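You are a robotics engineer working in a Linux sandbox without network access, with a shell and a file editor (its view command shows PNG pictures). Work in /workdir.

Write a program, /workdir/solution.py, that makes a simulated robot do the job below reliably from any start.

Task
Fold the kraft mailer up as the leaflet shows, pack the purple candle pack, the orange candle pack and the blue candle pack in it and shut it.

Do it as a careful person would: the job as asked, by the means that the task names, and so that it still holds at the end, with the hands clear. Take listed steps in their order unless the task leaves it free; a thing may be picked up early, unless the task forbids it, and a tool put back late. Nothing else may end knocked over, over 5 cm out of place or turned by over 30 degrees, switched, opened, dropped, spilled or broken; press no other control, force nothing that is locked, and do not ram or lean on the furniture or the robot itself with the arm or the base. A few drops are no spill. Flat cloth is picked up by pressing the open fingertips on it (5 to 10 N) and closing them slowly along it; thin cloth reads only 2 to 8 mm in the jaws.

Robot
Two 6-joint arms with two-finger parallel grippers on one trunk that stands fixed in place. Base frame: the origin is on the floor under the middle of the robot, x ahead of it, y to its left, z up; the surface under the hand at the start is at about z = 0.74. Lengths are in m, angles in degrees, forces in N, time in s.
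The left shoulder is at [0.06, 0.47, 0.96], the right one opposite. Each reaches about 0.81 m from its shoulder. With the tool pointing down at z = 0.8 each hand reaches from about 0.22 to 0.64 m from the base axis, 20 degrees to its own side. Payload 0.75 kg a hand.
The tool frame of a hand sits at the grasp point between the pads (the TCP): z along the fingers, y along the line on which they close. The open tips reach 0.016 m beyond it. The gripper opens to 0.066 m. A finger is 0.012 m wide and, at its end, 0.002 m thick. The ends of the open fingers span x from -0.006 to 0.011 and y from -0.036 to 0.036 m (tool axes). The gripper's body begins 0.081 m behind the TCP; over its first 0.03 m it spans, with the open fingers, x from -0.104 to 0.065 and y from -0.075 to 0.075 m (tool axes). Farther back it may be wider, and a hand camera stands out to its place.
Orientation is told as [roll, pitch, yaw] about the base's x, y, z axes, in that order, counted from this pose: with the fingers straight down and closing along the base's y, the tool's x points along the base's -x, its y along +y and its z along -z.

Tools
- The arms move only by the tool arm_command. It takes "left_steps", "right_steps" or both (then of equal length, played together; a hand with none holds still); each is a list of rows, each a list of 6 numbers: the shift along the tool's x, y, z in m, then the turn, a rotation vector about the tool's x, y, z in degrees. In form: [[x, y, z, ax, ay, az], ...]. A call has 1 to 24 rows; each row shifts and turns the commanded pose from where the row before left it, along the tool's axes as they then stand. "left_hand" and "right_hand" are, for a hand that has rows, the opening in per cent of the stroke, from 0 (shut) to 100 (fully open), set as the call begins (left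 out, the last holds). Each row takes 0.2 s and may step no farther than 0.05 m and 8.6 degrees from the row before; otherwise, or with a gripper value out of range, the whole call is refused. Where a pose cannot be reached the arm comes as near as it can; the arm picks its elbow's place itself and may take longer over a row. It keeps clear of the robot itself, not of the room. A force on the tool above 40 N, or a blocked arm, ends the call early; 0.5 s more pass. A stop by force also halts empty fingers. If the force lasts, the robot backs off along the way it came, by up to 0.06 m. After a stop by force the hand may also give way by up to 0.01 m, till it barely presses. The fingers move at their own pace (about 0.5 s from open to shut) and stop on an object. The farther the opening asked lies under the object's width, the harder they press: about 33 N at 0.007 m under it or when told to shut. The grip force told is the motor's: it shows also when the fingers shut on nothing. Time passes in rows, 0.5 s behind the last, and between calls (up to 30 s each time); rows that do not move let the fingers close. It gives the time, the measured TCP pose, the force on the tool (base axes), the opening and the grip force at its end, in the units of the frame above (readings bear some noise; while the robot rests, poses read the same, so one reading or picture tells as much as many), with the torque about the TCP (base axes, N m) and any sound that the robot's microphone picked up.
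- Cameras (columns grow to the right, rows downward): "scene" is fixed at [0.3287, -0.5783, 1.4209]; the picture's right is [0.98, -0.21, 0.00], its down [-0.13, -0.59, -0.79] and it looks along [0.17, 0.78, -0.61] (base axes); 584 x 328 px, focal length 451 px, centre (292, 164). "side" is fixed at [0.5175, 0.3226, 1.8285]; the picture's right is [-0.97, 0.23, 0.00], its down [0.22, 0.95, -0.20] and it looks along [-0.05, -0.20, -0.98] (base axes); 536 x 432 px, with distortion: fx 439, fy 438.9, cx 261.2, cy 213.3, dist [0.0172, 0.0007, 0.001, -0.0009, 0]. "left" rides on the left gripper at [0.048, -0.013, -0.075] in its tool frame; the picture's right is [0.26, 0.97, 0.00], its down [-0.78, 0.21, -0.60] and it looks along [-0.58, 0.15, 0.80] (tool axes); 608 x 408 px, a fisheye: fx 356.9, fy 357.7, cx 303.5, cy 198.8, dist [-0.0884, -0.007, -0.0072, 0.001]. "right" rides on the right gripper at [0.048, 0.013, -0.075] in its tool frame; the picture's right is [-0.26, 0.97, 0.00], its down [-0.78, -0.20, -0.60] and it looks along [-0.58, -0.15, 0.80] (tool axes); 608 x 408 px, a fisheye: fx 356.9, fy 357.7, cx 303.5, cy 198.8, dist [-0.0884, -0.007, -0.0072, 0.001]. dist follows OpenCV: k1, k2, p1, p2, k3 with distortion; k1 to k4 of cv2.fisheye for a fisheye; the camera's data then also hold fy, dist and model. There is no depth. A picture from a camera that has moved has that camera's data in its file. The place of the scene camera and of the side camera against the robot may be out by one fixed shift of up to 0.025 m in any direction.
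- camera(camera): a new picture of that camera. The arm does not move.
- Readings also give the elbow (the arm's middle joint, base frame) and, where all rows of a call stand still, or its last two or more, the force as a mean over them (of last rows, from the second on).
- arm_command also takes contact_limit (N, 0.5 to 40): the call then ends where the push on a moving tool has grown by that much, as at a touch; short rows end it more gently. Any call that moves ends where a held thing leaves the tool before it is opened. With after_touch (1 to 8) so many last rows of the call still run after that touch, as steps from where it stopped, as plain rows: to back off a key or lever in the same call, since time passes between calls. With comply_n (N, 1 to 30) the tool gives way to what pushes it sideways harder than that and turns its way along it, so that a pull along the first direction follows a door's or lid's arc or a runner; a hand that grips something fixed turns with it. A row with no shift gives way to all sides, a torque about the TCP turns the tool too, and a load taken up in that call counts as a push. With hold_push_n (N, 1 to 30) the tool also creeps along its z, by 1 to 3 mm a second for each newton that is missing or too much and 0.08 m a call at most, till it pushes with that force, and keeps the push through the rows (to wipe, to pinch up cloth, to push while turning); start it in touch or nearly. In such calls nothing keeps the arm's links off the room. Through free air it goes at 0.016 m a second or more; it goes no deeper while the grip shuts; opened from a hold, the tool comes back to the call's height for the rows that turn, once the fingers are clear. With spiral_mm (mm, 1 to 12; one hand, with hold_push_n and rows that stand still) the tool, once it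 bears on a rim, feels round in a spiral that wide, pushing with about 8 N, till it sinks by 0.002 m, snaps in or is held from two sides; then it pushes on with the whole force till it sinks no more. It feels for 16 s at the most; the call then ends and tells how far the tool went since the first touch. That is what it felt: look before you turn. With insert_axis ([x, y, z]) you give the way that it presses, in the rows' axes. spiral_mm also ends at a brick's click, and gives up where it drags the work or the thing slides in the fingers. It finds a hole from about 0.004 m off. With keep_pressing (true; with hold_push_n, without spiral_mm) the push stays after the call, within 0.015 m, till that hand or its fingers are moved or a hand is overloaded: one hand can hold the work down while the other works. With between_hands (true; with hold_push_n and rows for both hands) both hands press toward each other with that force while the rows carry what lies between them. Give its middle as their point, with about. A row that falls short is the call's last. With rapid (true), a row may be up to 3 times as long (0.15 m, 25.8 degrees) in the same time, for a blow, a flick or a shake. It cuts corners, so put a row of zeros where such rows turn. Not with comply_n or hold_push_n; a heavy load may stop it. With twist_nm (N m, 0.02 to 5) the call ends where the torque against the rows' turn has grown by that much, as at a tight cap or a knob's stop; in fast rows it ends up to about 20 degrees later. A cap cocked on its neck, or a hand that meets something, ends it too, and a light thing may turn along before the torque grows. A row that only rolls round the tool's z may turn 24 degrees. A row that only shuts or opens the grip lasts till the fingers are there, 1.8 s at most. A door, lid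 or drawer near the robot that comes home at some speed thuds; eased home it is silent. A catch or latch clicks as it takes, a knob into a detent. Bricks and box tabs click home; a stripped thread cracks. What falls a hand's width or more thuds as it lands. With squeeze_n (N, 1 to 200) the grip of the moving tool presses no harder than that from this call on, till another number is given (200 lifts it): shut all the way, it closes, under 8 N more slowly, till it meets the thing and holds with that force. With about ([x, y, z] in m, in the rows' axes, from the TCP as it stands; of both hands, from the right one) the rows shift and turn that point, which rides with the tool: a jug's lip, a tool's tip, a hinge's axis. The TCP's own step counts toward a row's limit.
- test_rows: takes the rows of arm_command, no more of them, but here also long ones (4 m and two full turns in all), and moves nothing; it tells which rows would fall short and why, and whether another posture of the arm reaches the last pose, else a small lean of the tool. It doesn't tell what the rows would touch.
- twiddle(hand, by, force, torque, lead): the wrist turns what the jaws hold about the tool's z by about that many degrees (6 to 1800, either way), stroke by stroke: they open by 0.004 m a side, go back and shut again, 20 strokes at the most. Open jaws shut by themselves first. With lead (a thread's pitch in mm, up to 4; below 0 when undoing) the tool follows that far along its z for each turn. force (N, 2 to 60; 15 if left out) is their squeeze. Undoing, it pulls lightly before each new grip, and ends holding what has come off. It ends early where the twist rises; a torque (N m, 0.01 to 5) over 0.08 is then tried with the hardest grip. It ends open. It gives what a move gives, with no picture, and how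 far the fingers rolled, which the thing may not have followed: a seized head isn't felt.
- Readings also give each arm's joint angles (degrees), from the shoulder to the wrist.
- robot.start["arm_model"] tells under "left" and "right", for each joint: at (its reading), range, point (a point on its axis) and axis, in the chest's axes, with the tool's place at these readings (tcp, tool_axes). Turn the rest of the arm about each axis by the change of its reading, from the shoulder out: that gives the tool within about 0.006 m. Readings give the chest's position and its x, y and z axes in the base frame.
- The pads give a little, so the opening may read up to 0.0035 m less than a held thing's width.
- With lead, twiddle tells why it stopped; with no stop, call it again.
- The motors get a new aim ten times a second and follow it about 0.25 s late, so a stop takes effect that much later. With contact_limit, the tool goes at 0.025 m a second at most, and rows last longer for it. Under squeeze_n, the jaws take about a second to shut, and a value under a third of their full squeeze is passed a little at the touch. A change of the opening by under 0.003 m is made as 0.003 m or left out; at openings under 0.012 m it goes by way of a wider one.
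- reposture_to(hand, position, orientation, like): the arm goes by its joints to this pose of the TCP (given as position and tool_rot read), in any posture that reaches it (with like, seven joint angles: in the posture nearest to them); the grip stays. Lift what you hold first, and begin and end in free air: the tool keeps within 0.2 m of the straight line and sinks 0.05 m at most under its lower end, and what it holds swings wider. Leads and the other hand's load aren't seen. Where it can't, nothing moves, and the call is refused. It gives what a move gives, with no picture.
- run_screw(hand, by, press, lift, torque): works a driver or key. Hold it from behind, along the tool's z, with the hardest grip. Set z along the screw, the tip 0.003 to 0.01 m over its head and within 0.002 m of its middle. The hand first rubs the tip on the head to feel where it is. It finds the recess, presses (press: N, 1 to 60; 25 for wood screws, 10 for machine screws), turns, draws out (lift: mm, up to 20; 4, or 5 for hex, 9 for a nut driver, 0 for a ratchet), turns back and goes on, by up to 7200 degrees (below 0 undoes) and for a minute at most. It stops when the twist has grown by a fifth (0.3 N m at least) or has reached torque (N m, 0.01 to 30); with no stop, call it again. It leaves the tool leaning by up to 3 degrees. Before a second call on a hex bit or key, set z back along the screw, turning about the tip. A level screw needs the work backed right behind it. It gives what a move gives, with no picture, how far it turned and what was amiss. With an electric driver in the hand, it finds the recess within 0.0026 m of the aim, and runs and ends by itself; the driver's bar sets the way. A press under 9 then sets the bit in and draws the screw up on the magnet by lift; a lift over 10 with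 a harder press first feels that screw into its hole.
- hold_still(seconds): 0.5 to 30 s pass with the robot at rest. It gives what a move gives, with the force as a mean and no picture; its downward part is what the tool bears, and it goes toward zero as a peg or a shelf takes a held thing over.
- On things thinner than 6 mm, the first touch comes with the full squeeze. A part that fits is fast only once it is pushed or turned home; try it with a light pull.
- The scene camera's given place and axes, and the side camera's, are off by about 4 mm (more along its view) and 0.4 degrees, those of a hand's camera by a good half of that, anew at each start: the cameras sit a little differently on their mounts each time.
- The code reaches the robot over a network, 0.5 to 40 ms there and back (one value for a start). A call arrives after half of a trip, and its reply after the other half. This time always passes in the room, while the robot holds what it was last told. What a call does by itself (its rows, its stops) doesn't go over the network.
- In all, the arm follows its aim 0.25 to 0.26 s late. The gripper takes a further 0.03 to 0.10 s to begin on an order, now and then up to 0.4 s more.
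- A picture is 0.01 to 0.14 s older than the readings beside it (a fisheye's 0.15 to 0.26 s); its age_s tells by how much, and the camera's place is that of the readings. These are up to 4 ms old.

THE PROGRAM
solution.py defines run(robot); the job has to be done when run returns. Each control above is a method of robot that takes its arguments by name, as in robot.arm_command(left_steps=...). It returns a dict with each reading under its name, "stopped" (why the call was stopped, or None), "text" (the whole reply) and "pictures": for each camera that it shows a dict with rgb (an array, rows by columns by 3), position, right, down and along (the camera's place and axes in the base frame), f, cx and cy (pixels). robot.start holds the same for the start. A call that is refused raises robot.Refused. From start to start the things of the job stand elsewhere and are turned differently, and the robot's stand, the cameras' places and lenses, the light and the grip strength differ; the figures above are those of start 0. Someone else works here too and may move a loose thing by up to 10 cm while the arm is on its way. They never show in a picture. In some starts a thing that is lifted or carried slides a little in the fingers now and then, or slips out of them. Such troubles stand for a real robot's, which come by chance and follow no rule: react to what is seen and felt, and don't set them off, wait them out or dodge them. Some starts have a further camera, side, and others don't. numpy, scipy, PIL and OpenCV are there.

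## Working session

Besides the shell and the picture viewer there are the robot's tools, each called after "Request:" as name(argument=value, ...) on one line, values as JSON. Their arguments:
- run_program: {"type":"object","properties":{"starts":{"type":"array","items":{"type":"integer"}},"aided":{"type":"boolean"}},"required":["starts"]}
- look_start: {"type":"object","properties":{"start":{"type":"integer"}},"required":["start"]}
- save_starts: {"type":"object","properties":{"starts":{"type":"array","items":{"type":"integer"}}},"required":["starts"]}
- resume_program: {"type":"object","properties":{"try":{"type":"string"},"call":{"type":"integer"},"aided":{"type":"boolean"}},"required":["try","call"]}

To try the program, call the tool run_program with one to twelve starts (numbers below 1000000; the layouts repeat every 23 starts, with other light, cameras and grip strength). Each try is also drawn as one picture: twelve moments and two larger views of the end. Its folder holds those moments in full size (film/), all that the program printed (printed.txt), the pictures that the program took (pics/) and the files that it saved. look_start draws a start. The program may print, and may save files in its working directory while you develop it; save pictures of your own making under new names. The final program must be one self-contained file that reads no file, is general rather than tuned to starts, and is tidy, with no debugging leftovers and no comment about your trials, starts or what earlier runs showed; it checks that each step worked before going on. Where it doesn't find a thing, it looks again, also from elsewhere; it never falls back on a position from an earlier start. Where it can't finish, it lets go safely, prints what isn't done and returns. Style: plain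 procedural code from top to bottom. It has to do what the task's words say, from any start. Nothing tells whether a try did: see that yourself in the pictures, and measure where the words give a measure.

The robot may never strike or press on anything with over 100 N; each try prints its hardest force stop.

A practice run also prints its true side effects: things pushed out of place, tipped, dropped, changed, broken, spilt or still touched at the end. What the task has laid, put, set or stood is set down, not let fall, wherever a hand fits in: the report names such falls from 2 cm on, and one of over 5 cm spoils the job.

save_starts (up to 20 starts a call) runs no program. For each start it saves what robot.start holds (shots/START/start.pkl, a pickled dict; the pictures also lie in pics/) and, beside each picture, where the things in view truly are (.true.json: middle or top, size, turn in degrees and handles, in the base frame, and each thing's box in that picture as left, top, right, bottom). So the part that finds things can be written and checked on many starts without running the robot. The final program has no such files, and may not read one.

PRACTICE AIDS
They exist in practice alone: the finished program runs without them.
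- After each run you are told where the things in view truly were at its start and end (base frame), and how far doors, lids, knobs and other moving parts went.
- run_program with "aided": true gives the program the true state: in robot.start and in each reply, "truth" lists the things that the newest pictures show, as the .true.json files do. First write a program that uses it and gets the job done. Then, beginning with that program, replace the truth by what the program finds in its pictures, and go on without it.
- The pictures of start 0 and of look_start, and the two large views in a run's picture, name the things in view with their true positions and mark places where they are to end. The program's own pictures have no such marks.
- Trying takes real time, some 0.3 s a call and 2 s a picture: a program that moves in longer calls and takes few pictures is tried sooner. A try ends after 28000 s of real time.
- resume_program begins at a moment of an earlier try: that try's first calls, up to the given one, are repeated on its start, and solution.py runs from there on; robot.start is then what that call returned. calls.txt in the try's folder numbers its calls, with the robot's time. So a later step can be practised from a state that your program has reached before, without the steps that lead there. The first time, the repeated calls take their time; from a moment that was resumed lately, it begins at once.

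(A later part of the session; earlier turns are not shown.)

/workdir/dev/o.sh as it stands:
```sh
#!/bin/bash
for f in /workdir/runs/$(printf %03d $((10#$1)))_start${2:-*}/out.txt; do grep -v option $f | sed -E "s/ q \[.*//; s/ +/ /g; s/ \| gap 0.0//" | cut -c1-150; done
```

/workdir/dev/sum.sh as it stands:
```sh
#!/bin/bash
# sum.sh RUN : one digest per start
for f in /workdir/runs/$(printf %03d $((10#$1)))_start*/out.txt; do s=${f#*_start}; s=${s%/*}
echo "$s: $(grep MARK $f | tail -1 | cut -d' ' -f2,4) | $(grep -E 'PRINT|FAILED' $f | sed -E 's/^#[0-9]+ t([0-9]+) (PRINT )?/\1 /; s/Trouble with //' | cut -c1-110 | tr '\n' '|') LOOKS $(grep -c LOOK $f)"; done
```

Request:
run_program(starts=[7,11,15,16,17,19,20,21,22], aided=true)

```text
start 7: the program ran to its end; ended at 1560 s after 999 calls; force stops 0; side effects: none; picture: runs/091_start7/film.png
truly, at the start (base frame, m): kraft mailer middle [0.334, 0.185, 0.741], turned -109.0 degrees; candle pack middle [0.306, -0.174, 0.787], turned -79.0 degrees; kraft mailer inside top [0.337, 0.184, 0.743], turned -109.0 degrees; candle pack middle [0.369, -0.162, 0.787], turned -79.0 degrees; candle pack middle [0.432, -0.149, 0.787], turned -79.0 degrees; order rack middle [0.369, -0.162, 0.756], turned -79.0 degrees; kraft mailer right outer wall middle [0.29, 0.056, 0.741], turned to -0.0 degrees (shut 90.0, open 0.0); kraft mailer right back ear middle [0.374, 0.041, 0.741], turned to 0.0 degrees (shut 90.0, open 0.0); kraft mailer back wall middle [0.416, 0.157, 0.741], turned to -0.0 degrees (shut 90.0, open 0.0); kraft mailer right inner wall middle [0.267, -0.011, 0.741], turned to 0.0 degrees (shut 90.0, open 0.0); kraft mailer right wall top middle [0.278, 0.022, 0.741], turned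 to 0.0 degrees (shut 90.0, open 0.0); kraft mailer right front ear middle [0.213, 0.095, 0.741], turned to -0.0 degrees (shut 90.0, open 0.0); kraft mailer front wall middle [0.252, 0.213, 0.741], turned to -0.0 degrees (shut 90.0, open 0.0); kraft mailer right lid wing middle [0.459, 0.02, 0.741], turned to 0.0 degrees (shut 90.0, open 0.0); kraft mailer lid middle [0.496, 0.13, 0.741], turned to -0.0 degrees (shut 90.0, open 0.0); kraft mailer left back ear middle [0.454, 0.275, 0.741], turned to 0.0 degrees (shut 90.0, open 0.0)
truly, at the end (base frame, m): kraft mailer left wall top middle [0.408, 0.259, 0.806], turned to 91.2 degrees (shut 90.0, open 0.0); kraft mailer right wall top middle [0.392, 0.059, 0.807], turned to 90.0 degrees (shut 90.0, open 0.0); kraft mailer left lid wing middle [0.408, 0.248, 0.78], turned to 95.5 degrees (shut 90.0, open 0.0); kraft mailer left outer wall middle [0.408, 0.262, 0.774], turned to 89.6 degrees (shut 90.0, open 0.0); kraft mailer left inner wall middle [0.407, 0.255, 0.774], turned to 88.1 degrees (shut 90.0, open 0.0); kraft mailer lid middle [0.4, 0.159, 0.804], turned to 91.4 degrees (shut 90.0, open 0.0); kraft mailer right outer wall middle [0.392, 0.056, 0.774], turned to 89.6 degrees (shut 90.0, open 0.0); kraft mailer right lid wing middle [0.395, 0.069, 0.78], turned to 95.1 degrees (shut 90.0, open 0.0); kraft mailer right inner wall middle [0.393, 0.063, 0.775], turned to 89.3 degrees (shut 90.0, open 0.0); kraft mailer front wall middle [0.346, 0.163, 0.774], turned to 89.3 degrees (shut 90.0, open 0.0); kraft mailer tuck flap middle [0.349, 0.163, 0.773], turned to 88.2 degrees (shut 90.0, open 0.0); order rack middle [0.369, -0.162, 0.756], turned -79.0 degrees; kraft mailer back wall middle [0.453, 0.155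, 0.774], turned to 91.1 degrees (shut 90.0, open 0.0); red t-shirt middle [0.67, -0.307, 0.767], its own corners (two of the hem, then the upper outer ends) [[0.644, -0.384, 0.745], [0.567, -0.23, 0.745], [0.695, -0.243, 0.745], [0.683, -0.328, 0.745]], the middle of its top edge [0.697, -0.24, 0.746], 19% lying open; plastic tray middle [0.65, -0.32, 0.758], turned -90.0 degrees
truly, parts that move: kraft mailer right outer wall turns from 90 (shut) to 0 (open) degrees: -0 at the start, -1.7 to 90.6 on the way, 89.6 at the end; kraft mailer right back ear turns from 90 (shut) to 0 (open) degrees: 0 at the start, -43.2 to 172 on the way, 89.5 at the end; kraft mailer back wall turns from 90 (shut) to 0 (open) degrees: -0 at the start, -0 to 152.1 on the way, 91.1 at the end; kraft mailer right inner wall turns from 90 (shut) to 0 (open) degrees: 0 at the start, 0 to 111.7 on the way, 89.3 at the end; kraft mailer right wall top turns from 90 (shut) to 0 (open) degrees: 0 at the start, -0.3 to 98.5 on the way, 90 at the end; kraft mailer right front ear turns from 90 (shut) to 0 (open) degrees: -0 at the start, -25.8 to 172 on the way, 89.5 at the end; kraft mailer front wall turns from 90 (shut) to 0 (open) degrees: -0 at the start, -0.1 to 147.3 on the way, 89.3 at the end; kraft mailer right lid wing turns from 90 (shut) to 0 (open) degrees: 0 at the start, 0 to 166 on the way, 95.1 at the end
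The mailer is folded, packed and shut.

start 11: the program ran to its end; ended at 1699 s after 1096 calls; force stops 0; side effects: none; picture: runs/091_start11/film.png
truly, at the start (base frame, m): kraft mailer middle [0.357, 0.204, 0.741], turned -61.0 degrees; candle pack middle [0.306, -0.162, 0.787], turned -94.0 degrees; kraft mailer inside top [0.361, 0.206, 0.743], turned -61.0 degrees; candle pack middle [0.37, -0.167, 0.787], turned -94.0 degrees; candle pack middle [0.434, -0.172, 0.787], turned -94.0 degrees; kraft mailer front wall middle [0.282, 0.162, 0.741], turned to 0.0 degrees (shut 90.0, open 0.0); kraft mailer right front ear middle [0.344, 0.054, 0.741], turned to -0.0 degrees (shut 90.0, open 0.0); kraft mailer right outer wall middle [0.424, 0.085, 0.741], turned to -0.0 degrees (shut 90.0, open 0.0); order rack middle [0.37, -0.167, 0.756], turned -94.0 degrees; kraft mailer right wall top middle [0.442, 0.054, 0.741], turned to 0.0 degrees (shut 90.0, open 0.0); kraft mailer back wall middle [0.433, 0.247, 0.741], turned to -0.0 degrees (shut 90.0, open 0.0); kraft mailer left front ear middle [0.222, 0.27, 0.741], turned to -0.0 degrees (shut 90.0, open 0.0); kraft mailer right back ear middle [0.492, 0.138, 0.741], turned to 0.0 degrees (shut 90.0, open 0.0); kraft mailer left outer wall middle [0.29, 0.322, 0.741], turned to -0.0 degrees (shut 90.0, open 0.0); kraft mailer right inner wall middle [0.459, 0.024, 0.741], turned to 0.0 degrees (shut 90.0, open 0.0); kraft mailer left wall top middle [0.273, 0.354, 0.741], turned to -0.0 degrees (shut 90.0, open 0.0)
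truly, at the end (base frame, m): kraft mailer left wall top middle [0.388, 0.266, 0.807], turned to 88.1 degrees (shut 90.0, open 0.0); kraft mailer left lid wing middle [0.39, 0.256, 0.78], turned to 95.1 degrees (shut 90.0, open 0.0); kraft mailer right wall top middle [0.389, 0.065, 0.806], turned to 92.7 degrees (shut 90.0, open 0.0); kraft mailer left outer wall middle [0.388, 0.269, 0.774], turned to 89.6 degrees (shut 90.0, open 0.0); kraft mailer left inner wall middle [0.388, 0.262, 0.775], turned to 91.3 degrees (shut 90.0, open 0.0); kraft mailer lid middle [0.389, 0.166, 0.804], turned to 91.5 degrees (shut 90.0, open 0.0); kraft mailer right outer wall middle [0.389, 0.062, 0.774], turned to 89.6 degrees (shut 90.0, open 0.0); kraft mailer right lid wing middle [0.391, 0.076, 0.78], turned to 94.8 degrees (shut 90.0, open 0.0); kraft mailer right inner wall middle [0.389, 0.069, 0.774], turned to 86.7 degrees (shut 90.0, open 0.0); kraft mailer front wall middle [0.334, 0.165, 0.774], turned to 89.4 degrees (shut 90.0, open 0.0); kraft mailer tuck flap middle [0.337, 0.165, 0.773], turned to 88.1 degrees (shut 90.0, open 0.0); kraft mailer back wall middle [0.442, 0.166, 0.774], turned to 91.0 degrees (shut 90.0, open 0.0); order rack middle [0.369, -0.167, 0.756], turned -94.0 degrees
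truly, parts that move: kraft mailer front wall turns from 90 (shut) to 0 (open) degrees: 0 at the start, 0 to 147.3 on the way, 89.4 at the end; kraft mailer right front ear turns from 90 (shut) to 0 (open) degrees: -0 at the start, -25.8 to 172 on the way, 89.5 at the end; kraft mailer right outer wall turns from 90 (shut) to 0 (open) degrees: -0 at the start, -0.1 to 90.6 on the way, 89.6 at the end; kraft mailer right wall top turns from 90 (shut) to 0 (open) degrees: 0 at the start, -0.2 to 98.7 on the way, 92.7 at the end; kraft mailer back wall turns from 90 (shut) to 0 (open) degrees: -0 at the start, -0 to 150.3 on the way, 91 at the end; kraft mailer left front ear turns from 90 (shut) to 0 (open) degrees: -0 at the start, -27.2 to 172 on the way, 89.5 at the end; kraft mailer right back ear turns from 90 (shut) to 0 (open) degrees: 0 at the start, -36.1 to 172 on the way, 89.5 at the end; kraft mailer left outer wall turns from 90 (shut) to 0 (open) degrees: -0 at the start, -0 to 90.6 on the way, 89.6 at the end
The mailer is folded, packed and shut.

start 15: the program ran to its end; ended at 1588 s after 1100 calls; force stops 0; side effects: none; picture: runs/091_start15/film.png
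truly, at the start (base frame, m): kraft mailer middle [0.384, 0.218, 0.741], turned -90.0 degrees; candle pack middle [0.272, -0.127, 0.787], turned -94.0 degrees; kraft mailer inside top [0.388, 0.218, 0.743], turned -90.0 degrees; candle pack middle [0.336, -0.131, 0.787], turned -94.0 degrees; candle pack middle [0.4, -0.135, 0.787], turned -94.0 degrees; order rack middle [0.336, -0.131, 0.756], turned -94.0 degrees; kraft mailer front wall middle [0.297, 0.218, 0.741], turned to 0.0 degrees (shut 90.0, open 0.0); kraft mailer right front ear middle [0.298, 0.094, 0.741], turned to -0.0 degrees (shut 90.0, open 0.0); kraft mailer right inner wall middle [0.383, 0.011, 0.741], turned to 0.0 degrees (shut 90.0, open 0.0); kraft mailer right outer wall middle [0.383, 0.082, 0.741], turned to -0.0 degrees (shut 90.0, open 0.0); kraft mailer right wall top middle [0.383, 0.046, 0.741], turned to 0.0 degrees (shut 90.0, open 0.0); kraft mailer right back ear middle [0.468, 0.094, 0.741], turned to 0.0 degrees (shut 90.0, open 0.0); kraft mailer back wall middle [0.47, 0.217, 0.741], turned to -0.0 degrees (shut 90.0, open 0.0); kraft mailer left front ear middle [0.299, 0.342, 0.741], turned to -0.0 degrees (shut 90.0, open 0.0); kraft mailer left outer wall middle [0.384, 0.354, 0.741], turned to -0.0 degrees (shut 90.0, open 0.0); kraft mailer left back ear middle [0.469, 0.341, 0.741], turned to 0.0 degrees (shut 90.0, open 0.0)
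truly, at the end (base frame, m): kraft mailer middle [0.398, 0.165, 0.741], turned -93.0 degrees; kraft mailer left wall top middle [0.403, 0.265, 0.806], turned to 90.4 degrees (shut 90.0, open 0.0); kraft mailer left lid wing middle [0.404, 0.255, 0.78], turned to 95.5 degrees (shut 90.0, open 0.0); kraft mailer right wall top middle [0.394, 0.065, 0.806], turned to 92.3 degrees (shut 90.0, open 0.0); kraft mailer left outer wall middle [0.403, 0.268, 0.774], turned to 89.6 degrees (shut 90.0, open 0.0); kraft mailer left inner wall middle [0.403, 0.261, 0.775], turned to 88.9 degrees (shut 90.0, open 0.0); kraft mailer lid middle [0.399, 0.165, 0.804], turned to 91.5 degrees (shut 90.0, open 0.0); kraft mailer right outer wall middle [0.394, 0.062, 0.774], turned to 89.6 degrees (shut 90.0, open 0.0); kraft mailer right lid wing middle [0.396, 0.075, 0.78], turned to 94.2 degrees (shut 90.0, open 0.0); kraft mailer right inner wall middle [0.394, 0.069, 0.774], turned to 87.0 degrees (shut 90.0, open 0.0); kraft mailer front wall middle [0.344, 0.167, 0.774], turned to 89.3 degrees (shut 90.0, open 0.0); kraft mailer tuck flap middle [0.347, 0.167, 0.773], turned to 88.1 degrees (shut 90.0, open 0.0); order rack middle [0.334, -0.131, 0.756], turned -94.0 degrees; kraft mailer back wall middle [0.452, 0.163, 0.774], turned to 91.1 degrees (shut 90.0, open 0.0); red t-shirt middle [0.62, -0.307, 0.767], its own corners (two of the hem, then the upper outer ends) [[0.594, -0.384, 0.745], [0.517, -0.23, 0.745], [0.645, -0.243, 0.745], [0.633, -0.328, 0.745]], the middle of its top edge [0.647, -0.24, 0.746], 19% lying open; plastic tray middle [0.6, -0.32, 0.758], turned -90.0 degrees
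truly, parts that move: kraft mailer front wall turns from 90 (shut) to 0 (open) degrees: 0 at the start, 0 to 147.8 on the way, 89.3 at the end; kraft mailer right front ear turns from 90 (shut) to 0 (open) degrees: -0 at the start, -27.4 to 172 on the way, 89.5 at the end; kraft mailer right inner wall turns from 90 (shut) to 0 (open) degrees: 0 at the start, 0 to 111.7 on the way, 87 at the end; kraft mailer right outer wall turns from 90 (shut) to 0 (open) degrees: -0 at the start, -2.6 to 90.6 on the way, 89.6 at the end; kraft mailer right wall top turns from 90 (shut) to 0 (open) degrees: 0 at the start, -0.1 to 99.1 on the way, 92.3 at the end; kraft mailer right back ear turns from 90 (shut) to 0 (open) degrees: 0 at the start, -38.8 to 172 on the way, 89.5 at the end; kraft mailer back wall turns from 90 (shut) to 0 (open) degrees: -0 at the start, -0 to 151 on the way, 91.1 at the end; kraft mailer left front ear turns from 90 (shut) to 0 (open) degrees: -0 at the start, -27.8 to 172 on the way, 89.5 at the end
The mailer is folded, packed and shut.

start 16: the program ran to its end; ended at 1715 s after 1174 calls; force stops 0; side effects: none; picture: runs/091_start16/film.png
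truly, at the start (base frame, m): kraft mailer middle [0.347, 0.079, 0.741], turned -63.0 degrees; candle pack middle [0.3, -0.26, 0.787], turned -90.0 degrees; kraft mailer inside top [0.35, 0.081, 0.743], turned -63.0 degrees; candle pack middle [0.364, -0.259, 0.787], turned -90.0 degrees; candle pack middle [0.428, -0.259, 0.787], turned -90.0 degrees; order rack middle [0.364, -0.259, 0.756], turned -90.0 degrees; kraft mailer front wall middle [0.27, 0.039, 0.741], turned to 0.0 degrees (shut 90.0, open 0.0); kraft mailer back wall middle [0.424, 0.119, 0.741], turned to -0.0 degrees (shut 90.0, open 0.0); kraft mailer right outer wall middle [0.409, -0.042, 0.741], turned to -0.0 degrees (shut 90.0, open 0.0); kraft mailer right front ear middle [0.328, -0.07, 0.741], turned to -0.0 degrees (shut 90.0, open 0.0); red t-shirt middle [0.67, -0.407, 0.767], its own corners (two of the hem, then the upper outer ends) [[0.644, -0.484, 0.745], [0.567, -0.329, 0.745], [0.696, -0.342, 0.745], [0.683, -0.428, 0.745]], the middle of its top edge [0.697, -0.34, 0.746], 19% lying open; kraft mailer right back ear middle [0.479, 0.008, 0.741], turned to 0.0 degrees (shut 90.0, open 0.0); plastic tray middle [0.65, -0.42, 0.758], turned -90.0 degrees; kraft mailer left outer wall middle [0.284, 0.2, 0.741], turned to -0.0 degrees (shut 90.0, open 0.0); kraft mailer right wall top middle [0.425, -0.074, 0.741], turned to 0.0 degrees (shut 90.0, open 0.0); kraft mailer left front ear middle [0.214, 0.15, 0.741], turned to -0.0 degrees (shut 90.0, open 0.0)
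truly, at the end (base frame, m): kraft mailer middle [0.399, 0.161, 0.741], turned -93.0 degrees; kraft mailer left wall top middle [0.404, 0.261, 0.806], turned to 91.3 degrees (shut 90.0, open 0.0); kraft mailer right wall top middle [0.393, 0.061, 0.806], turned to 92.9 degrees (shut 90.0, open 0.0); kraft mailer left lid wing middle [0.405, 0.251, 0.78], turned to 95.3 degrees (shut 90.0, open 0.0); kraft mailer left outer wall middle [0.404, 0.265, 0.774], turned to 89.6 degrees (shut 90.0, open 0.0); kraft mailer left inner wall middle [0.404, 0.258, 0.774], turned to 88.0 degrees (shut 90.0, open 0.0); kraft mailer lid middle [0.399, 0.161, 0.804], turned to 91.5 degrees (shut 90.0, open 0.0); kraft mailer right outer wall middle [0.393, 0.058, 0.774], turned to 89.6 degrees (shut 90.0, open 0.0); kraft mailer right lid wing middle [0.395, 0.071, 0.78], turned to 94.2 degrees (shut 90.0, open 0.0); kraft mailer right inner wall middle [0.393, 0.065, 0.774], turned to 86.5 degrees (shut 90.0, open 0.0); kraft mailer front wall middle [0.344, 0.165, 0.774], turned to 89.4 degrees (shut 90.0, open 0.0); kraft mailer tuck flap middle [0.347, 0.164, 0.773], turned to 88.1 degrees (shut 90.0, open 0.0); kraft mailer back wall middle [0.452, 0.158, 0.774], turned to 91.0 degrees (shut 90.0, open 0.0); order rack middle [0.362, -0.259, 0.756], turned -89.0 degrees
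truly, parts that move: kraft mailer front wall turns from 90 (shut) to 0 (open) degrees: 0 at the start, 0 to 147.1 on the way, 89.4 at the end; kraft mailer back wall turns from 90 (shut) to 0 (open) degrees: -0 at the start, -0 to 150.9 on the way, 91 at the end; kraft mailer right outer wall turns from 90 (shut) to 0 (open) degrees: -0 at the start, -2.6 to 90.6 on the way, 89.6 at the end; kraft mailer right front ear turns from 90 (shut) to 0 (open) degrees: -0 at the start, -25.1 to 172 on the way, 89.5 at the end; kraft mailer right back ear turns from 90 (shut) to 0 (open) degrees: 0 at the start, -38.5 to 172 on the way, 89.5 at the end; kraft mailer left outer wall turns from 90 (shut) to 0 (open) degrees: -0 at the start, -0 to 90.6 on the way, 89.6 at the end; kraft mailer right wall top turns from 90 (shut) to 0 (open) degrees: 0 at the start, -0.3 to 99 on the way, 92.9 at the end; kraft mailer left front ear turns from 90 (shut) to 0 (open) degrees: -0 at the start, -26.5 to 172 on the way, 89.5 at the end
The mailer is folded, packed and shut.

start 17: the program ran to its end; ended at 1142 s after 735 calls; force stops 0; side effects: none; picture: runs/091_start17/film.png
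truly, at the start (base frame, m): kraft mailer middle [0.441, 0.218, 0.741], turned -66.0 degrees; candle pack middle [0.442, -0.203, 0.787], turned 46.0 degrees; kraft mailer inside top [0.445, 0.219, 0.743], turned -66.0 degrees; candle pack middle [0.396, -0.159, 0.787], turned 46.0 degrees; candle pack middle [0.35, -0.115, 0.787], turned 46.0 degrees; order rack middle [0.396, -0.159, 0.756], turned 46.0 degrees; kraft mailer right front ear middle [0.413, 0.07, 0.741], turned to -0.0 degrees (shut 90.0, open 0.0); kraft mailer right inner wall middle [0.524, 0.028, 0.741], turned to 0.0 degrees (shut 90.0, open 0.0); kraft mailer right wall top middle [0.51, 0.06, 0.741], turned to 0.0 degrees (shut 90.0, open 0.0); kraft mailer front wall middle [0.362, 0.183, 0.741], turned to 0.0 degrees (shut 90.0, open 0.0); kraft mailer right outer wall middle [0.496, 0.093, 0.741], turned to -0.0 degrees (shut 90.0, open 0.0); kraft mailer left front ear middle [0.314, 0.297, 0.741], turned to -0.0 degrees (shut 90.0, open 0.0); kraft mailer left outer wall middle [0.387, 0.342, 0.741], turned to -0.0 degrees (shut 90.0, open 0.0); kraft mailer right back ear middle [0.569, 0.138, 0.741], turned to 0.0 degrees (shut 90.0, open 0.0); kraft mailer back wall middle [0.52, 0.252, 0.741], turned to -0.0 degrees (shut 90.0, open 0.0); kraft mailer left wall top middle [0.372, 0.375, 0.741], turned to 0.0 degrees (shut 90.0, open 0.0)
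truly, at the end (base frame, m): kraft mailer middle [0.378, 0.159, 0.741], turned 85.0 degrees; candle pack middle [0.442, -0.203, 0.787], turned 46.0 degrees; kraft mailer inside top [0.374, 0.159, 0.743], turned 85.0 degrees; candle pack middle [0.396, -0.159, 0.787], turned 46.0 degrees; candle pack middle [0.35, -0.115, 0.787], turned 46.0 degrees; kraft mailer right lid wing middle [0.348, 0.269, 0.86], turned to 50.8 degrees (shut 90.0, open 0.0); kraft mailer right inner wall middle [0.393, 0.326, 0.823], turned to 0.9 degrees (shut 90.0, open 0.0); kraft mailer left lid wing middle [0.311, 0.049, 0.859], turned to 3.2 degrees (shut 90.0, open 0.0); kraft mailer tuck flap middle [0.316, 0.164, 0.94], turned to 0.1 degrees (shut 90.0, open 0.0); kraft mailer right wall top middle [0.391, 0.305, 0.794], turned to 1.7 degrees (shut 90.0, open 0.0); kraft mailer lid middle [0.32, 0.164, 0.859], turned to -1.0 degrees (shut 90.0, open 0.0); kraft mailer left wall top middle [0.369, 0.059, 0.806], turned to 92.9 degrees (shut 90.0, open 0.0); kraft mailer right back ear middle [0.355, 0.256, 0.773], turned to 102.3 degrees (shut 90.0, open 0.0); kraft mailer right outer wall middle [0.389, 0.282, 0.767], turned to 50.4 degrees (shut 90.0, open 0.0); kraft mailer right front ear middle [0.417, 0.252, 0.773], turned to 98.8 degrees (shut 90.0, open 0.0); kraft mailer left outer wall middle [0.368, 0.056, 0.774], turned to 89.6 degrees (shut 90.0, open 0.0)
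truly, parts that move: kraft mailer right front ear turns from 90 (shut) to 0 (open) degrees: -0 at the start, -23 to 172 on the way, 98.8 at the end; kraft mailer right inner wall turns from 90 (shut) to 0 (open) degrees: 0 at the start, -14.8 to 7.5 on the way, 0.9 at the end; kraft mailer right wall top turns from 90 (shut) to 0 (open) degrees: 0 at the start, -13.4 to 13.9 on the way, 1.7 at the end; kraft mailer front wall turns from 90 (shut) to 0 (open) degrees: 0 at the start, 0 to 146.3 on the way, 90 at the end; kraft mailer right outer wall turns from 90 (shut) to 0 (open) degrees: -0 at the start, -0.4 to 91.3 on the way, 50.4 at the end; kraft mailer left front ear turns from 90 (shut) to 0 (open) degrees: -0 at the start, -24.6 to 172 on the way, 89.5 at the end; kraft mailer left outer wall turns from 90 (shut) to 0 (open) degrees: -0 at the start, -0 to 90.7 on the way, 89.6 at the end; kraft mailer right back ear turns from 90 (shut) to 0 (open) degrees: 0 at the start, -34.8 to 172 on the way, 102.3 at the end
Trouble with rolling a side over: the side does not roll over.
Trouble with rolling a side over: the side does not roll over.
Trouble with rolling a side over: the side does not roll over.
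Stopped, because rolling a side over did not work. Not done: folding the ears and sides in, folding the right wing, packing the candle packs, folding the left wing and the tuck flap, shutting the lid.

start 19: the program ran to its end; ended at 1692 s after 1119 calls; force stops 0; side effects: none; picture: runs/091_start19/film.png
truly, at the start (base frame, m): kraft mailer middle [0.431, 0.234, 0.741], turned -59.0 degrees; candle pack middle [0.282, -0.127, 0.787], turned -88.0 degrees; kraft mailer inside top [0.435, 0.236, 0.743], turned -59.0 degrees; candle pack middle [0.346, -0.125, 0.787], turned -88.0 degrees; candle pack middle [0.41, -0.122, 0.787], turned -88.0 degrees; order rack middle [0.346, -0.125, 0.756], turned -88.0 degrees; kraft mailer left outer wall middle [0.361, 0.35, 0.741], turned to -0.0 degrees (shut 90.0, open 0.0); kraft mailer left front ear middle [0.294, 0.295, 0.741], turned to -0.0 degrees (shut 90.0, open 0.0); kraft mailer front wall middle [0.358, 0.189, 0.741], turned to 0.0 degrees (shut 90.0, open 0.0); kraft mailer left wall top middle [0.342, 0.38, 0.741], turned to 0.0 degrees (shut 90.0, open 0.0); kraft mailer left back ear middle [0.44, 0.384, 0.741], turned to 0.0 degrees (shut 90.0, open 0.0); kraft mailer back wall middle [0.505, 0.279, 0.741], turned to -0.0 degrees (shut 90.0, open 0.0); kraft mailer left inner wall middle [0.324, 0.41, 0.741], turned to 0.0 degrees (shut 90.0, open 0.0); kraft mailer right front ear middle [0.423, 0.084, 0.741], turned to -0.0 degrees (shut 90.0, open 0.0); kraft mailer left lid wing middle [0.517, 0.422, 0.741], turned to 0.0 degrees (shut 90.0, open 0.0); kraft mailer right outer wall middle [0.502, 0.117, 0.741], turned to -0.0 degrees (shut 90.0, open 0.0)
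truly, at the end (base frame, m): kraft mailer left wall top middle [0.386, 0.259, 0.806], turned to 90.6 degrees (shut 90.0, open 0.0); kraft mailer left lid wing middle [0.388, 0.249, 0.78], turned to 94.6 degrees (shut 90.0, open 0.0); kraft mailer left outer wall middle [0.385, 0.263, 0.774], turned to 89.6 degrees (shut 90.0, open 0.0); kraft mailer left inner wall middle [0.386, 0.256, 0.774], turned to 88.7 degrees (shut 90.0, open 0.0); kraft mailer right wall top middle [0.406, 0.06, 0.806], turned to 92.8 degrees (shut 90.0, open 0.0); kraft mailer lid middle [0.396, 0.16, 0.804], turned to 91.5 degrees (shut 90.0, open 0.0); kraft mailer right outer wall middle [0.406, 0.057, 0.774], turned to 89.6 degrees (shut 90.0, open 0.0); kraft mailer right lid wing middle [0.406, 0.07, 0.78], turned to 93.8 degrees (shut 90.0, open 0.0); kraft mailer right inner wall middle [0.406, 0.064, 0.774], turned to 86.6 degrees (shut 90.0, open 0.0); order rack middle [0.347, -0.125, 0.756], turned -87.0 degrees; kraft mailer front wall middle [0.342, 0.154, 0.774], turned to 89.3 degrees (shut 90.0, open 0.0); kraft mailer tuck flap middle [0.345, 0.154, 0.773], turned to 88.1 degrees (shut 90.0, open 0.0); kraft mailer back wall middle [0.449, 0.165, 0.774], turned to 91.0 degrees (shut 90.0, open 0.0); red t-shirt middle [0.67, -0.257, 0.767], its own corners (two of the hem, then the upper outer ends) [[0.644, -0.334, 0.745], [0.567, -0.18, 0.745], [0.695, -0.193, 0.745], [0.683, -0.278, 0.745]], the middle of its top edge [0.697, -0.19, 0.746], 19% lying open; plastic tray middle [0.65, -0.27, 0.758], turned -90.0 degrees
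truly, parts that move: kraft mailer left outer wall turns from 90 (shut) to 0 (open) degrees: -0 at the start, -0 to 90.5 on the way, 89.6 at the end; kraft mailer left front ear turns from 90 (shut) to 0 (open) degrees: -0 at the start, -27.8 to 172 on the way, 89.5 at the end; kraft mailer front wall turns from 90 (shut) to 0 (open) degrees: 0 at the start, 0 to 147.6 on the way, 89.3 at the end; kraft mailer left wall top turns from 90 (shut) to 0 (open) degrees: 0 at the start, 0 to 99 on the way, 90.6 at the end; kraft mailer left back ear turns from 90 (shut) to 0 (open) degrees: 0 at the start, -37.6 to 159.6 on the way, 89.5 at the end; kraft mailer back wall turns from 90 (shut) to 0 (open) degrees: -0 at the start, -0 to 150.6 on the way, 91 at the end; kraft mailer left inner wall turns from 90 (shut) to 0 (open) degrees: 0 at the start, 0 to 111.8 on the way, 88.7 at the end; kraft mailer right front ear turns from 90 (shut) to 0 (open) degrees: -0 at the start, -26.7 to 172 on the way, 89.5 at the end
The mailer is folded, packed and shut.

start 20: the program ran to its end; ended at 1671 s after 1088 calls; force stops 0; side effects: none; picture: runs/091_start20/film.png
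truly, at the start (base frame, m): kraft mailer middle [0.415, 0.248, 0.741], turned -70.0 degrees; candle pack middle [0.309, -0.093, 0.787], turned -97.0 degrees; kraft mailer inside top [0.419, 0.249, 0.743], turned -70.0 degrees; candle pack middle [0.373, -0.101, 0.787], turned -97.0 degrees; candle pack middle [0.436, -0.108, 0.787], turned -97.0 degrees; kraft mailer front wall middle [0.334, 0.218, 0.741], turned to 0.0 degrees (shut 90.0, open 0.0); kraft mailer right front ear middle [0.377, 0.102, 0.741], turned to -0.0 degrees (shut 90.0, open 0.0); order rack middle [0.373, -0.101, 0.756], turned -97.0 degrees; kraft mailer right outer wall middle [0.461, 0.12, 0.741], turned to -0.0 degrees (shut 90.0, open 0.0); kraft mailer left front ear middle [0.293, 0.335, 0.741], turned to -0.0 degrees (shut 90.0, open 0.0); kraft mailer back wall middle [0.496, 0.277, 0.741], turned to -0.0 degrees (shut 90.0, open 0.0); kraft mailer right wall top middle [0.474, 0.086, 0.741], turned to 0.0 degrees (shut 90.0, open 0.0); kraft mailer left outer wall middle [0.368, 0.376, 0.741], turned to -0.0 degrees (shut 90.0, open 0.0); kraft mailer right back ear middle [0.537, 0.161, 0.741], turned to 0.0 degrees (shut 90.0, open 0.0); kraft mailer right inner wall middle [0.486, 0.053, 0.741], turned to 0.0 degrees (shut 90.0, open 0.0); kraft mailer left wall top middle [0.356, 0.409, 0.741], turned to 0.0 degrees (shut 90.0, open 0.0)
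truly, at the end (base frame, m): kraft mailer left wall top middle [0.408, 0.254, 0.807], turned to 86.8 degrees (shut 90.0, open 0.0); kraft mailer right wall top middle [0.397, 0.054, 0.807], turned to 88.3 degrees (shut 90.0, open 0.0); kraft mailer left lid wing middle [0.409, 0.243, 0.78], turned to 94.7 degrees (shut 90.0, open 0.0); kraft mailer left outer wall middle [0.408, 0.257, 0.774], turned to 89.6 degrees (shut 90.0, open 0.0); kraft mailer left inner wall middle [0.407, 0.25, 0.775], turned to 92.5 degrees (shut 90.0, open 0.0); kraft mailer lid middle [0.403, 0.154, 0.804], turned to 91.5 degrees (shut 90.0, open 0.0); kraft mailer right outer wall middle [0.397, 0.05, 0.774], turned to 89.6 degrees (shut 90.0, open 0.0); kraft mailer right lid wing middle [0.399, 0.062, 0.78], turned to 91.1 degrees (shut 90.0, open 0.0); kraft mailer right inner wall middle [0.397, 0.057, 0.775], turned to 91.0 degrees (shut 90.0, open 0.0); order rack middle [0.37, -0.101, 0.756], turned -97.0 degrees; kraft mailer front wall middle [0.348, 0.156, 0.774], turned to 89.3 degrees (shut 90.0, open 0.0); kraft mailer tuck flap middle [0.351, 0.156, 0.773], turned to 88.1 degrees (shut 90.0, open 0.0); kraft mailer back wall middle [0.456, 0.151, 0.774], turned to 91.1 degrees (shut 90.0, open 0.0); red t-shirt middle [0.67, -0.257, 0.767], its own corners (two of the hem, then the upper outer ends) [[0.644, -0.334, 0.745], [0.567, -0.18, 0.745], [0.695, -0.193, 0.745], [0.683, -0.278, 0.745]], the middle of its top edge [0.697, -0.19, 0.746], 19% lying open; plastic tray middle [0.65, -0.27, 0.758], turned -90.0 degrees
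truly, parts that move: kraft mailer front wall turns from 90 (shut) to 0 (open) degrees: 0 at the start, 0 to 147.3 on the way, 89.3 at the end; kraft mailer right front ear turns from 90 (shut) to 0 (open) degrees: -0 at the start, -25.8 to 172 on the way, 89.5 at the end; kraft mailer right outer wall turns from 90 (shut) to 0 (open) degrees: -0 at the start, -2.4 to 90.6 on the way, 89.6 at the end; kraft mailer left front ear turns from 90 (shut) to 0 (open) degrees: -0 at the start, -27.3 to 172 on the way, 89.5 at the end; kraft mailer back wall turns from 90 (shut) to 0 (open) degrees: -0 at the start, -0 to 148.1 on the way, 91.1 at the end; kraft mailer right wall top turns from 90 (shut) to 0 (open) degrees: 0 at the start, -0.1 to 99.1 on the way, 88.3 at the end; kraft mailer left outer wall turns from 90 (shut) to 0 (open) degrees: -0 at the start, -0 to 90.7 on the way, 89.6 at the end; kraft mailer right back ear turns from 90 (shut) to 0 (open) degrees: 0 at the start, -27.8 to 172 on the way, 89.5 at the end
The mailer is folded, packed and shut.

start 21: the program ran to its end; ended at 1646 s after 1152 calls; force stops 0; side effects: none; picture: runs/091_start21/film.png
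truly, at the start (base frame, m): kraft mailer middle [0.338, 0.256, 0.741], turned -67.0 degrees; candle pack middle [0.283, -0.106, 0.787], turned -94.0 degrees; kraft mailer inside top [0.341, 0.258, 0.743], turned -67.0 degrees; candle pack middle [0.347, -0.111, 0.787], turned -94.0 degrees; candle pack middle [0.411, -0.115, 0.787], turned -94.0 degrees; order rack middle [0.347, -0.111, 0.756], turned -94.0 degrees; kraft mailer right inner wall middle [0.42, 0.066, 0.741], turned to 0.0 degrees (shut 90.0, open 0.0); kraft mailer right wall top middle [0.406, 0.098, 0.741], turned to 0.0 degrees (shut 90.0, open 0.0); kraft mailer right front ear middle [0.309, 0.109, 0.741], turned to -0.0 degrees (shut 90.0, open 0.0); kraft mailer right outer wall middle [0.392, 0.131, 0.741], turned to -0.0 degrees (shut 90.0, open 0.0); kraft mailer back wall middle [0.417, 0.29, 0.741], turned to -0.0 degrees (shut 90.0, open 0.0); kraft mailer right back ear middle [0.465, 0.176, 0.741], turned to 0.0 degrees (shut 90.0, open 0.0); kraft mailer lid middle [0.495, 0.324, 0.741], turned to -0.0 degrees (shut 90.0, open 0.0); kraft mailer front wall middle [0.259, 0.222, 0.741], turned to 0.0 degrees (shut 90.0, open 0.0); kraft mailer left back ear middle [0.367, 0.404, 0.741], turned to 0.0 degrees (shut 90.0, open 0.0); kraft mailer left outer wall middle [0.284, 0.381, 0.741], turned to -0.0 degrees (shut 90.0, open 0.0)
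truly, at the end (base frame, m): kraft mailer left wall top middle [0.409, 0.257, 0.806], turned to 91.1 degrees (shut 90.0, open 0.0); kraft mailer left lid wing middle [0.409, 0.247, 0.78], turned to 94.2 degrees (shut 90.0, open 0.0); kraft mailer right wall top middle [0.391, 0.058, 0.806], turned to 92.3 degrees (shut 90.0, open 0.0); kraft mailer left outer wall middle [0.409, 0.261, 0.774], turned to 89.6 degrees (shut 90.0, open 0.0); kraft mailer left inner wall middle [0.408, 0.254, 0.774], turned to 88.3 degrees (shut 90.0, open 0.0); kraft mailer lid middle [0.4, 0.158, 0.804], turned to 91.4 degrees (shut 90.0, open 0.0); kraft mailer right outer wall middle [0.391, 0.054, 0.774], turned to 89.6 degrees (shut 90.0, open 0.0); kraft mailer right lid wing middle [0.393, 0.067, 0.78], turned to 94.0 degrees (shut 90.0, open 0.0); kraft mailer right inner wall middle [0.391, 0.062, 0.774], turned to 87.1 degrees (shut 90.0, open 0.0); kraft mailer front wall middle [0.345, 0.162, 0.774], turned to 89.3 degrees (shut 90.0, open 0.0); kraft mailer tuck flap middle [0.348, 0.162, 0.773], turned to 88.2 degrees (shut 90.0, open 0.0); order rack middle [0.347, -0.111, 0.756], turned -94.0 degrees; kraft mailer back wall middle [0.453, 0.153, 0.774], turned to 91.1 degrees (shut 90.0, open 0.0); red t-shirt middle [0.67, -0.257, 0.767], its own corners (two of the hem, then the upper outer ends) [[0.644, -0.334, 0.745], [0.567, -0.18, 0.745], [0.695, -0.193, 0.745], [0.683, -0.278, 0.745]], the middle of its top edge [0.697, -0.19, 0.746], 19% lying open; plastic tray middle [0.65, -0.27, 0.758], turned -90.0 degrees
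truly, parts that move: kraft mailer right inner wall turns from 90 (shut) to 0 (open) degrees: 0 at the start, 0 to 113.4 on the way, 87.1 at the end; kraft mailer right wall top turns from 90 (shut) to 0 (open) degrees: 0 at the start, -0.1 to 99.1 on the way, 92.3 at the end; kraft mailer right front ear turns from 90 (shut) to 0 (open) degrees: -0 at the start, -27.7 to 172 on the way, 89.5 at the end; kraft mailer right outer wall turns from 90 (shut) to 0 (open) degrees: -0 at the start, -2.3 to 90.6 on the way, 89.6 at the end; kraft mailer back wall turns from 90 (shut) to 0 (open) degrees: -0 at the start, -0 to 150.7 on the way, 91.1 at the end; kraft mailer right back ear turns from 90 (shut) to 0 (open) degrees: 0 at the start, -37.8 to 172 on the way, 89.5 at the end; kraft mailer lid turns from 90 (shut) to 0 (open) degrees: -0 at the start, -3 to 91.4 on the way, 91.4 at the end; kraft mailer front wall turns from 90 (shut) to 0 (open) degrees: 0 at the start, 0 to 147.9 on the way, 89.3 at the end
Trouble with rolling a side over: the mailer is not where it was.
The mailer is folded, packed and shut.

start 22: the program ran to its end; ended at 1737 s after 1117 calls; force stops 1, the hardest at 40 N; side effects: none; picture: runs/091_start22/film.png
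truly, at the start (base frame, m): kraft mailer middle [0.385, 0.007, 0.741], turned -55.0 degrees; candle pack middle [0.293, -0.28, 0.787], turned -102.0 degrees; kraft mailer inside top [0.389, 0.009, 0.743], turned -55.0 degrees; candle pack middle [0.355, -0.292, 0.787], turned -102.0 degrees; candle pack middle [0.418, -0.305, 0.787], turned -102.0 degrees; order rack middle [0.355, -0.292, 0.756], turned -102.0 degrees; kraft mailer front wall middle [0.314, -0.043, 0.741], turned to 0.0 degrees (shut 90.0, open 0.0); kraft mailer left outer wall middle [0.308, 0.118, 0.741], turned to -0.0 degrees (shut 90.0, open 0.0); kraft mailer back wall middle [0.456, 0.056, 0.741], turned to -0.0 degrees (shut 90.0, open 0.0); kraft mailer left front ear middle [0.245, 0.06, 0.741], turned to -0.0 degrees (shut 90.0, open 0.0); kraft mailer left back ear middle [0.384, 0.157, 0.741], turned to 0.0 degrees (shut 90.0, open 0.0); kraft mailer left wall top middle [0.287, 0.148, 0.741], turned to 0.0 degrees (shut 90.0, open 0.0); kraft mailer left inner wall middle [0.267, 0.177, 0.741], turned to 0.0 degrees (shut 90.0, open 0.0); kraft mailer right outer wall middle [0.463, -0.105, 0.741], turned to -0.0 degrees (shut 90.0, open 0.0); kraft mailer right front ear middle [0.386, -0.144, 0.741], turned to -0.0 degrees (shut 90.0, open 0.0); kraft mailer lid middle [0.526, 0.104, 0.741], turned to -0.0 degrees (shut 90.0, open 0.0)
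truly, at the end (base frame, m): kraft mailer middle [0.399, 0.154, 0.741], turned -94.0 degrees; kraft mailer left wall top middle [0.406, 0.254, 0.807], turned to 89.2 degrees (shut 90.0, open 0.0); kraft mailer right wall top middle [0.393, 0.054, 0.807], turned to 89.6 degrees (shut 90.0, open 0.0); kraft mailer left lid wing middle [0.406, 0.244, 0.78], turned to 95.5 degrees (shut 90.0, open 0.0); kraft mailer left outer wall middle [0.406, 0.257, 0.774], turned to 89.6 degrees (shut 90.0, open 0.0); kraft mailer left inner wall middle [0.405, 0.25, 0.775], turned to 90.2 degrees (shut 90.0, open 0.0); kraft mailer lid middle [0.4, 0.154, 0.804], turned to 91.5 degrees (shut 90.0, open 0.0); kraft mailer right outer wall middle [0.393, 0.051, 0.774], turned to 89.6 degrees (shut 90.0, open 0.0); kraft mailer right lid wing middle [0.395, 0.064, 0.78], turned to 94.4 degrees (shut 90.0, open 0.0); kraft mailer right inner wall middle [0.393, 0.058, 0.775], turned to 89.7 degrees (shut 90.0, open 0.0); kraft mailer front wall middle [0.345, 0.157, 0.774], turned to 89.4 degrees (shut 90.0, open 0.0); kraft mailer tuck flap middle [0.348, 0.157, 0.773], turned to 88.1 degrees (shut 90.0, open 0.0); kraft mailer back wall middle [0.453, 0.151, 0.774], turned to 91.0 degrees (shut 90.0, open 0.0); order rack middle [0.356, -0.292, 0.756], turned -102.0 degrees
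truly, parts that move: kraft mailer front wall turns from 90 (shut) to 0 (open) degrees: 0 at the start, 0 to 147.2 on the way, 89.4 at the end; kraft mailer left outer wall turns from 90 (shut) to 0 (open) degrees: -0 at the start, -0.1 to 90.5 on the way, 89.6 at the end; kraft mailer back wall turns from 90 (shut) to 0 (open) degrees: -0 at the start, -0 to 152 on the way, 91 at the end; kraft mailer left front ear turns from 90 (shut) to 0 (open) degrees: -0 at the start, -26.8 to 172 on the way, 89.5 at the end; kraft mailer left back ear turns from 90 (shut) to 0 (open) degrees: 0 at the start, -43.1 to 158.1 on the way, 89.5 at the end; kraft mailer left wall top turns from 90 (shut) to 0 (open) degrees: 0 at the start, 0 to 98.1 on the way, 89.2 at the end; kraft mailer left inner wall turns from 90 (shut) to 0 (open) degrees: 0 at the start, 0 to 110.5 on the way, 90.2 at the end; kraft mailer right outer wall turns from 90 (shut) to 0 (open) degrees: -0 at the start, -0.1 to 90.7 on the way, 89.6 at the end
Trouble with placing the blank: the arm was stopped: stopped in row 4 (left hand): the force on the tool passed its limit at 40 N (the readings are from after the stop); the commanded pose is now the measured one.
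The mailer is folded, packed and shut.
```

```bash
cd /workdir; mkdir -p /tmp/src_091; cp src/* /tmp/src_091/; dev/sum.sh 91 | cut -c1-200; dev/o.sh 91 17 | awk '/MARK ears2/{f=1} f' | grep -v "!!" | cut -c1-170 | head -24; for s in 7 11 15 16 19 20 21 22; do dev/o.sh 91 $s | awk '/MARK tuck/{f=1} f' | grep "LOOK\|carried 61\|home\|harder" | cut -d' ' -f3- | cut -c1-90 | sed 's/| gap.*//; s/LOOK//; s/d([^)]*)//' | tr '\n' ';'; echo; done
```

```text
11: t1621 tuck | 1699 The mailer is folded, packed and shut.| LOOKS 29
15: t1507 tuck | 1588 The mailer is folded, packed and shut.| LOOKS 29
16: t1632 tuck | 1714 The mailer is folded, packed and shut.| LOOKS 29
17: t978 ears2 | 811 [49] look FAILED (395 232 -95) d(0 0 0) E(1 1 -1) 183 0.64 Lto*=90/80 Lin*=90/99 |1007 rolling a side over: the side does not roll over.|1024 [65] LOOK FAILED (387 164 84) d(0 0 0
19: t1611 tuck | 1692 The mailer is folded, packed and shut.| LOOKS 29
20: t1597 tuck | 1671 The mailer is folded, packed and shut.| LOOKS 29
21: t1568 tuck | 708 [40] look FAILED (390 235 -93) d(0 0 -0) E(3 5 1) 535 0.62  |708 rolling a side over: the mailer is not where it was.|1646 The mailer is folded, packed and shut.| LOOKS 30
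22: t1658 tuck | 305 placing the blank: the arm was stopped: stopped in row 4 (left hand): the force on the tool passed its lim|1737 The mailer is folded, packed and shut.| LOOKS 30
7: t1486 tuck | 1560 The mailer is folded, packed and shut.| LOOKS 29
#622 t978 MARK ears2
#627 t987 [63] look (387 164 84) d(1 0 0) E(1 -1 -0) 266 0.94 
#638 t1007 over l -103 -26 61 | err -28 -8 -2 | F -17 8 12 | gap 55.4
#639 t1007 [64] ~over (377 162 85) TILT2 ba=87 Lfrea=132 Lbaea=108 Lou=91 Lto=-4 Lin=-5
#639 t1007 PRINT Trouble with rolling a side over: the side does not roll over.
#653 t1024 [65] LOOK FAILED (387 164 84) d(0 0 0) E(13 14 7) 198 0.48 li=2/-1 Lbaea*=97/102 Lwi*=0/47 Lou=0/47 Lto=0/0 Lin=0/0 4s
#661 t1034 [66] LOOK (374 150 92) d(15 11 -7) E(1 -0 -1) 819 0.83 li=-2/-1 Lbaea*=97/102 Lwi*=0/47 Lou=46/47 Lto=3/0 Lin=-1/0 8s
#667 t1048 [67] look (374 149 92) d(1 0 -0) E(0 -1 -1) 263 0.87 Lwi*=0/47 
#672 t1056 clamp r 50 -55 45 | err 0 -0 0 | F 0 -1 26 | gap 2.2
#677 t1062 [68] look (381 166 85) d(-0 4 0) E(-4 0 1) 315 0.89 
#682 t1071 over l -105 -28 62 | err -29 -10 -1 | F -15 5 2 | gap 54.4
#683 t1071 [69] ~over (376 164 86) Lfrea=117 Lbaea=117 Lou=91 Lto=-4
#683 t1071 PRINT Trouble with rolling a side over: the side does not roll over.
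#697 t1089 [70] LOOK (385 164 85) d(2 -4 -0) E(-0 0 -0) 504 0.85 li=-2/-1 Lbaea*=97/102 Lwi*=0/49 Lou=50/50 Lto=2/1 Lin=-1/1 4s
#703 t1098 [71] look (384 163 85) d(1 0 -0) E(-0 -1 -0) 360 0.92 Lwi*=0/49 
#708 t1105 clamp r 50 -55 47 | err 0 0 0 | F 7 4 27 | gap 2.4
#713 t1110 [72] look (382 164 84) d(-1 3 1) E(-4 0 1) 406 0.88 
#718 t1120 over l -102 -24 72 | err -26 -6 8 | F -21 11 24 | gap 56.6
#719 t1120 [73] ~over (378 161 85) Lfrea=117 Lbaea=118 Lwi=89 Lou=91 Lto=14 Lin=-11
#719 t1120 PRINT Trouble with rolling a side over: the side does not roll over.
#733 t1137 [74] LOOK (386 161 85) d(2 -5 -1) E(-0 1 -0) 507 0.85 li=-3/-1 Lbaea*=97/102 Lwi*=0/51 Lou=51/50 Lto=3/2 Lin=-1/1 4s
#733 t1137 FAILED Trouble('rolling a side over did not work') achieve:1942 < fold_side:2056 < fold_sides:2135 < do_job:2171
#735 t1142 PRINT Stopped, because rolling a side over did not work. Not done: folding the ears and sides in, folding the right wing, packing the candl
#735 t1142 real 1672
[102]  (403 155 -95)  E(0 -2 0) 286 0.98 li=43/40 tu=112/116 1s;carried 61 l -22 -15 97 | err 0 -2 0 | F 3 6 2 ;[103]  (402 154 -95)  E(-0 -2 -0) 323 0.98 li=57/55 tu=117/120 1s;home l -24 -36 76 | err -2 -3 -2 | F -0 3 14 ;[106]  (403 156 -95)  E(0 -1 -1) 752 0.96 li=89/91 tu=87/88 2s;
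[112]  (403 158 -95)  E(-1 -1 0) 201 0.93 li=37/34 tu=120/121 1s;carried 61 l -23 -17 95 | err -2 -3 -0 | F -2 3 5 ;[113]  (400 162 -93)  E(-1 -0 -0) 220 0.97 li=58/57 tu=123/125 1s;home l -24 -36 76 | err -2 -4 -1 | F -0 -1 14 ;[116]  (401 168 -90)  E(-1 2 0) 671 0.95 li=89/92 tu=87/88 2s;
[104]  (402 158 -95)  E(0 -0 -1) 290 0.96 li=40/39 tu=113/117 2s;carried 61 l -22 -15 96 | err 0 -2 -1 | F 2 9 1 ;[105]  (401 158 -94)  E(1 -1 -1) 334 0.97 li=58/56 tu=113/120 1s;home l -26 -36 76 | err -4 -4 -2 | F 0 1 16 ;[108]  (401 162 -93)  E(0 0 0) 847 0.95 li=91/92 tu=87/88 3s;
[108]  (406 160 -94)  E(1 1 -0) 364 0.93 li=36/35 tu=121/122 2s;carried 61 l -23 -17 96 | err -3 -1 -1 | F 1 7 2 ;[109]  (405 160 -94)  E(0 2 -1) 448 0.98 li=58/57 tu=113/120 2s;home l -25 -36 75 | err -3 -4 -2 | F -0 0 14 ;[112]  (405 161 -94)  E(0 2 -1) 710 0.93 li=91/92 tu=88/88 3s;
[114]  (401 159 -94)  E(-2 0 1) 245 0.98 li=42/39 tu=118/118 1s;carried 61 l -23 -15 97 | err -4 1 -0 | F 1 9 2 ;[115]  (396 163 -90)  E(-2 1 1) 258 0.98 li=56/53 tu=127/124 1s;home l -26 -34 75 | err -4 -1 -2 | F 0 -0 14 ;[118]  (400 169 -83)  E(1 0 1) 646 0.99 li=90/92 tu=95/88 2s;
[110]  (407 158 -94)  E(-1 -1 1) 169 0.98 li=40/37 tu=120/118 1s;carried 61 l -24 -16 96 | err -6 1 -1 | F -1 8 2 ;[111]  (406 159 -93)  E(-1 -0 1) 188 0.91 li=62/58 tu=115/117 1s;home l -23 -35 76 | err -1 -3 -2 | F 2 3 13 ;[114]  (408 160 -92)  E(2 -1 1) 538 0.85 li=91/92 tu=83/88 2s;
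[108]  (405 156 -95)  E(1 1 0) 369 0.92 li=39/38 tu=118/119 2s;carried 61 l -23 -16 97 | err -3 -2 1 | F -1 3 6 ;[109]  (404 155 -95)  E(-0 -0 0) 430 0.94 li=58/56 tu=110/120 2s;home l -26 -35 75 | err -4 -2 -2 | F 0 1 14 ;[112]  (404 156 -95)  E(0 0 0) 845 0.96 li=90/91 tu=87/88 3s;
[113]  (402 162 -95)  E(-1 4 0) 260 0.96 li=38/37 tu=118/117 1s;carried 61 l -23 -15 96 | err -4 1 0 | F 1 8 3 ;[114]  (401 161 -95)  E(-1 2 -1) 265 0.96 li=54/55 tu=112/125 1s;home l -25 -35 75 | err -3 -3 -2 | F 0 3 15 ;[117]  (401 159 -93)  E(-1 2 1) 541 0.85 li=90/92 tu=80/88 2s;
```

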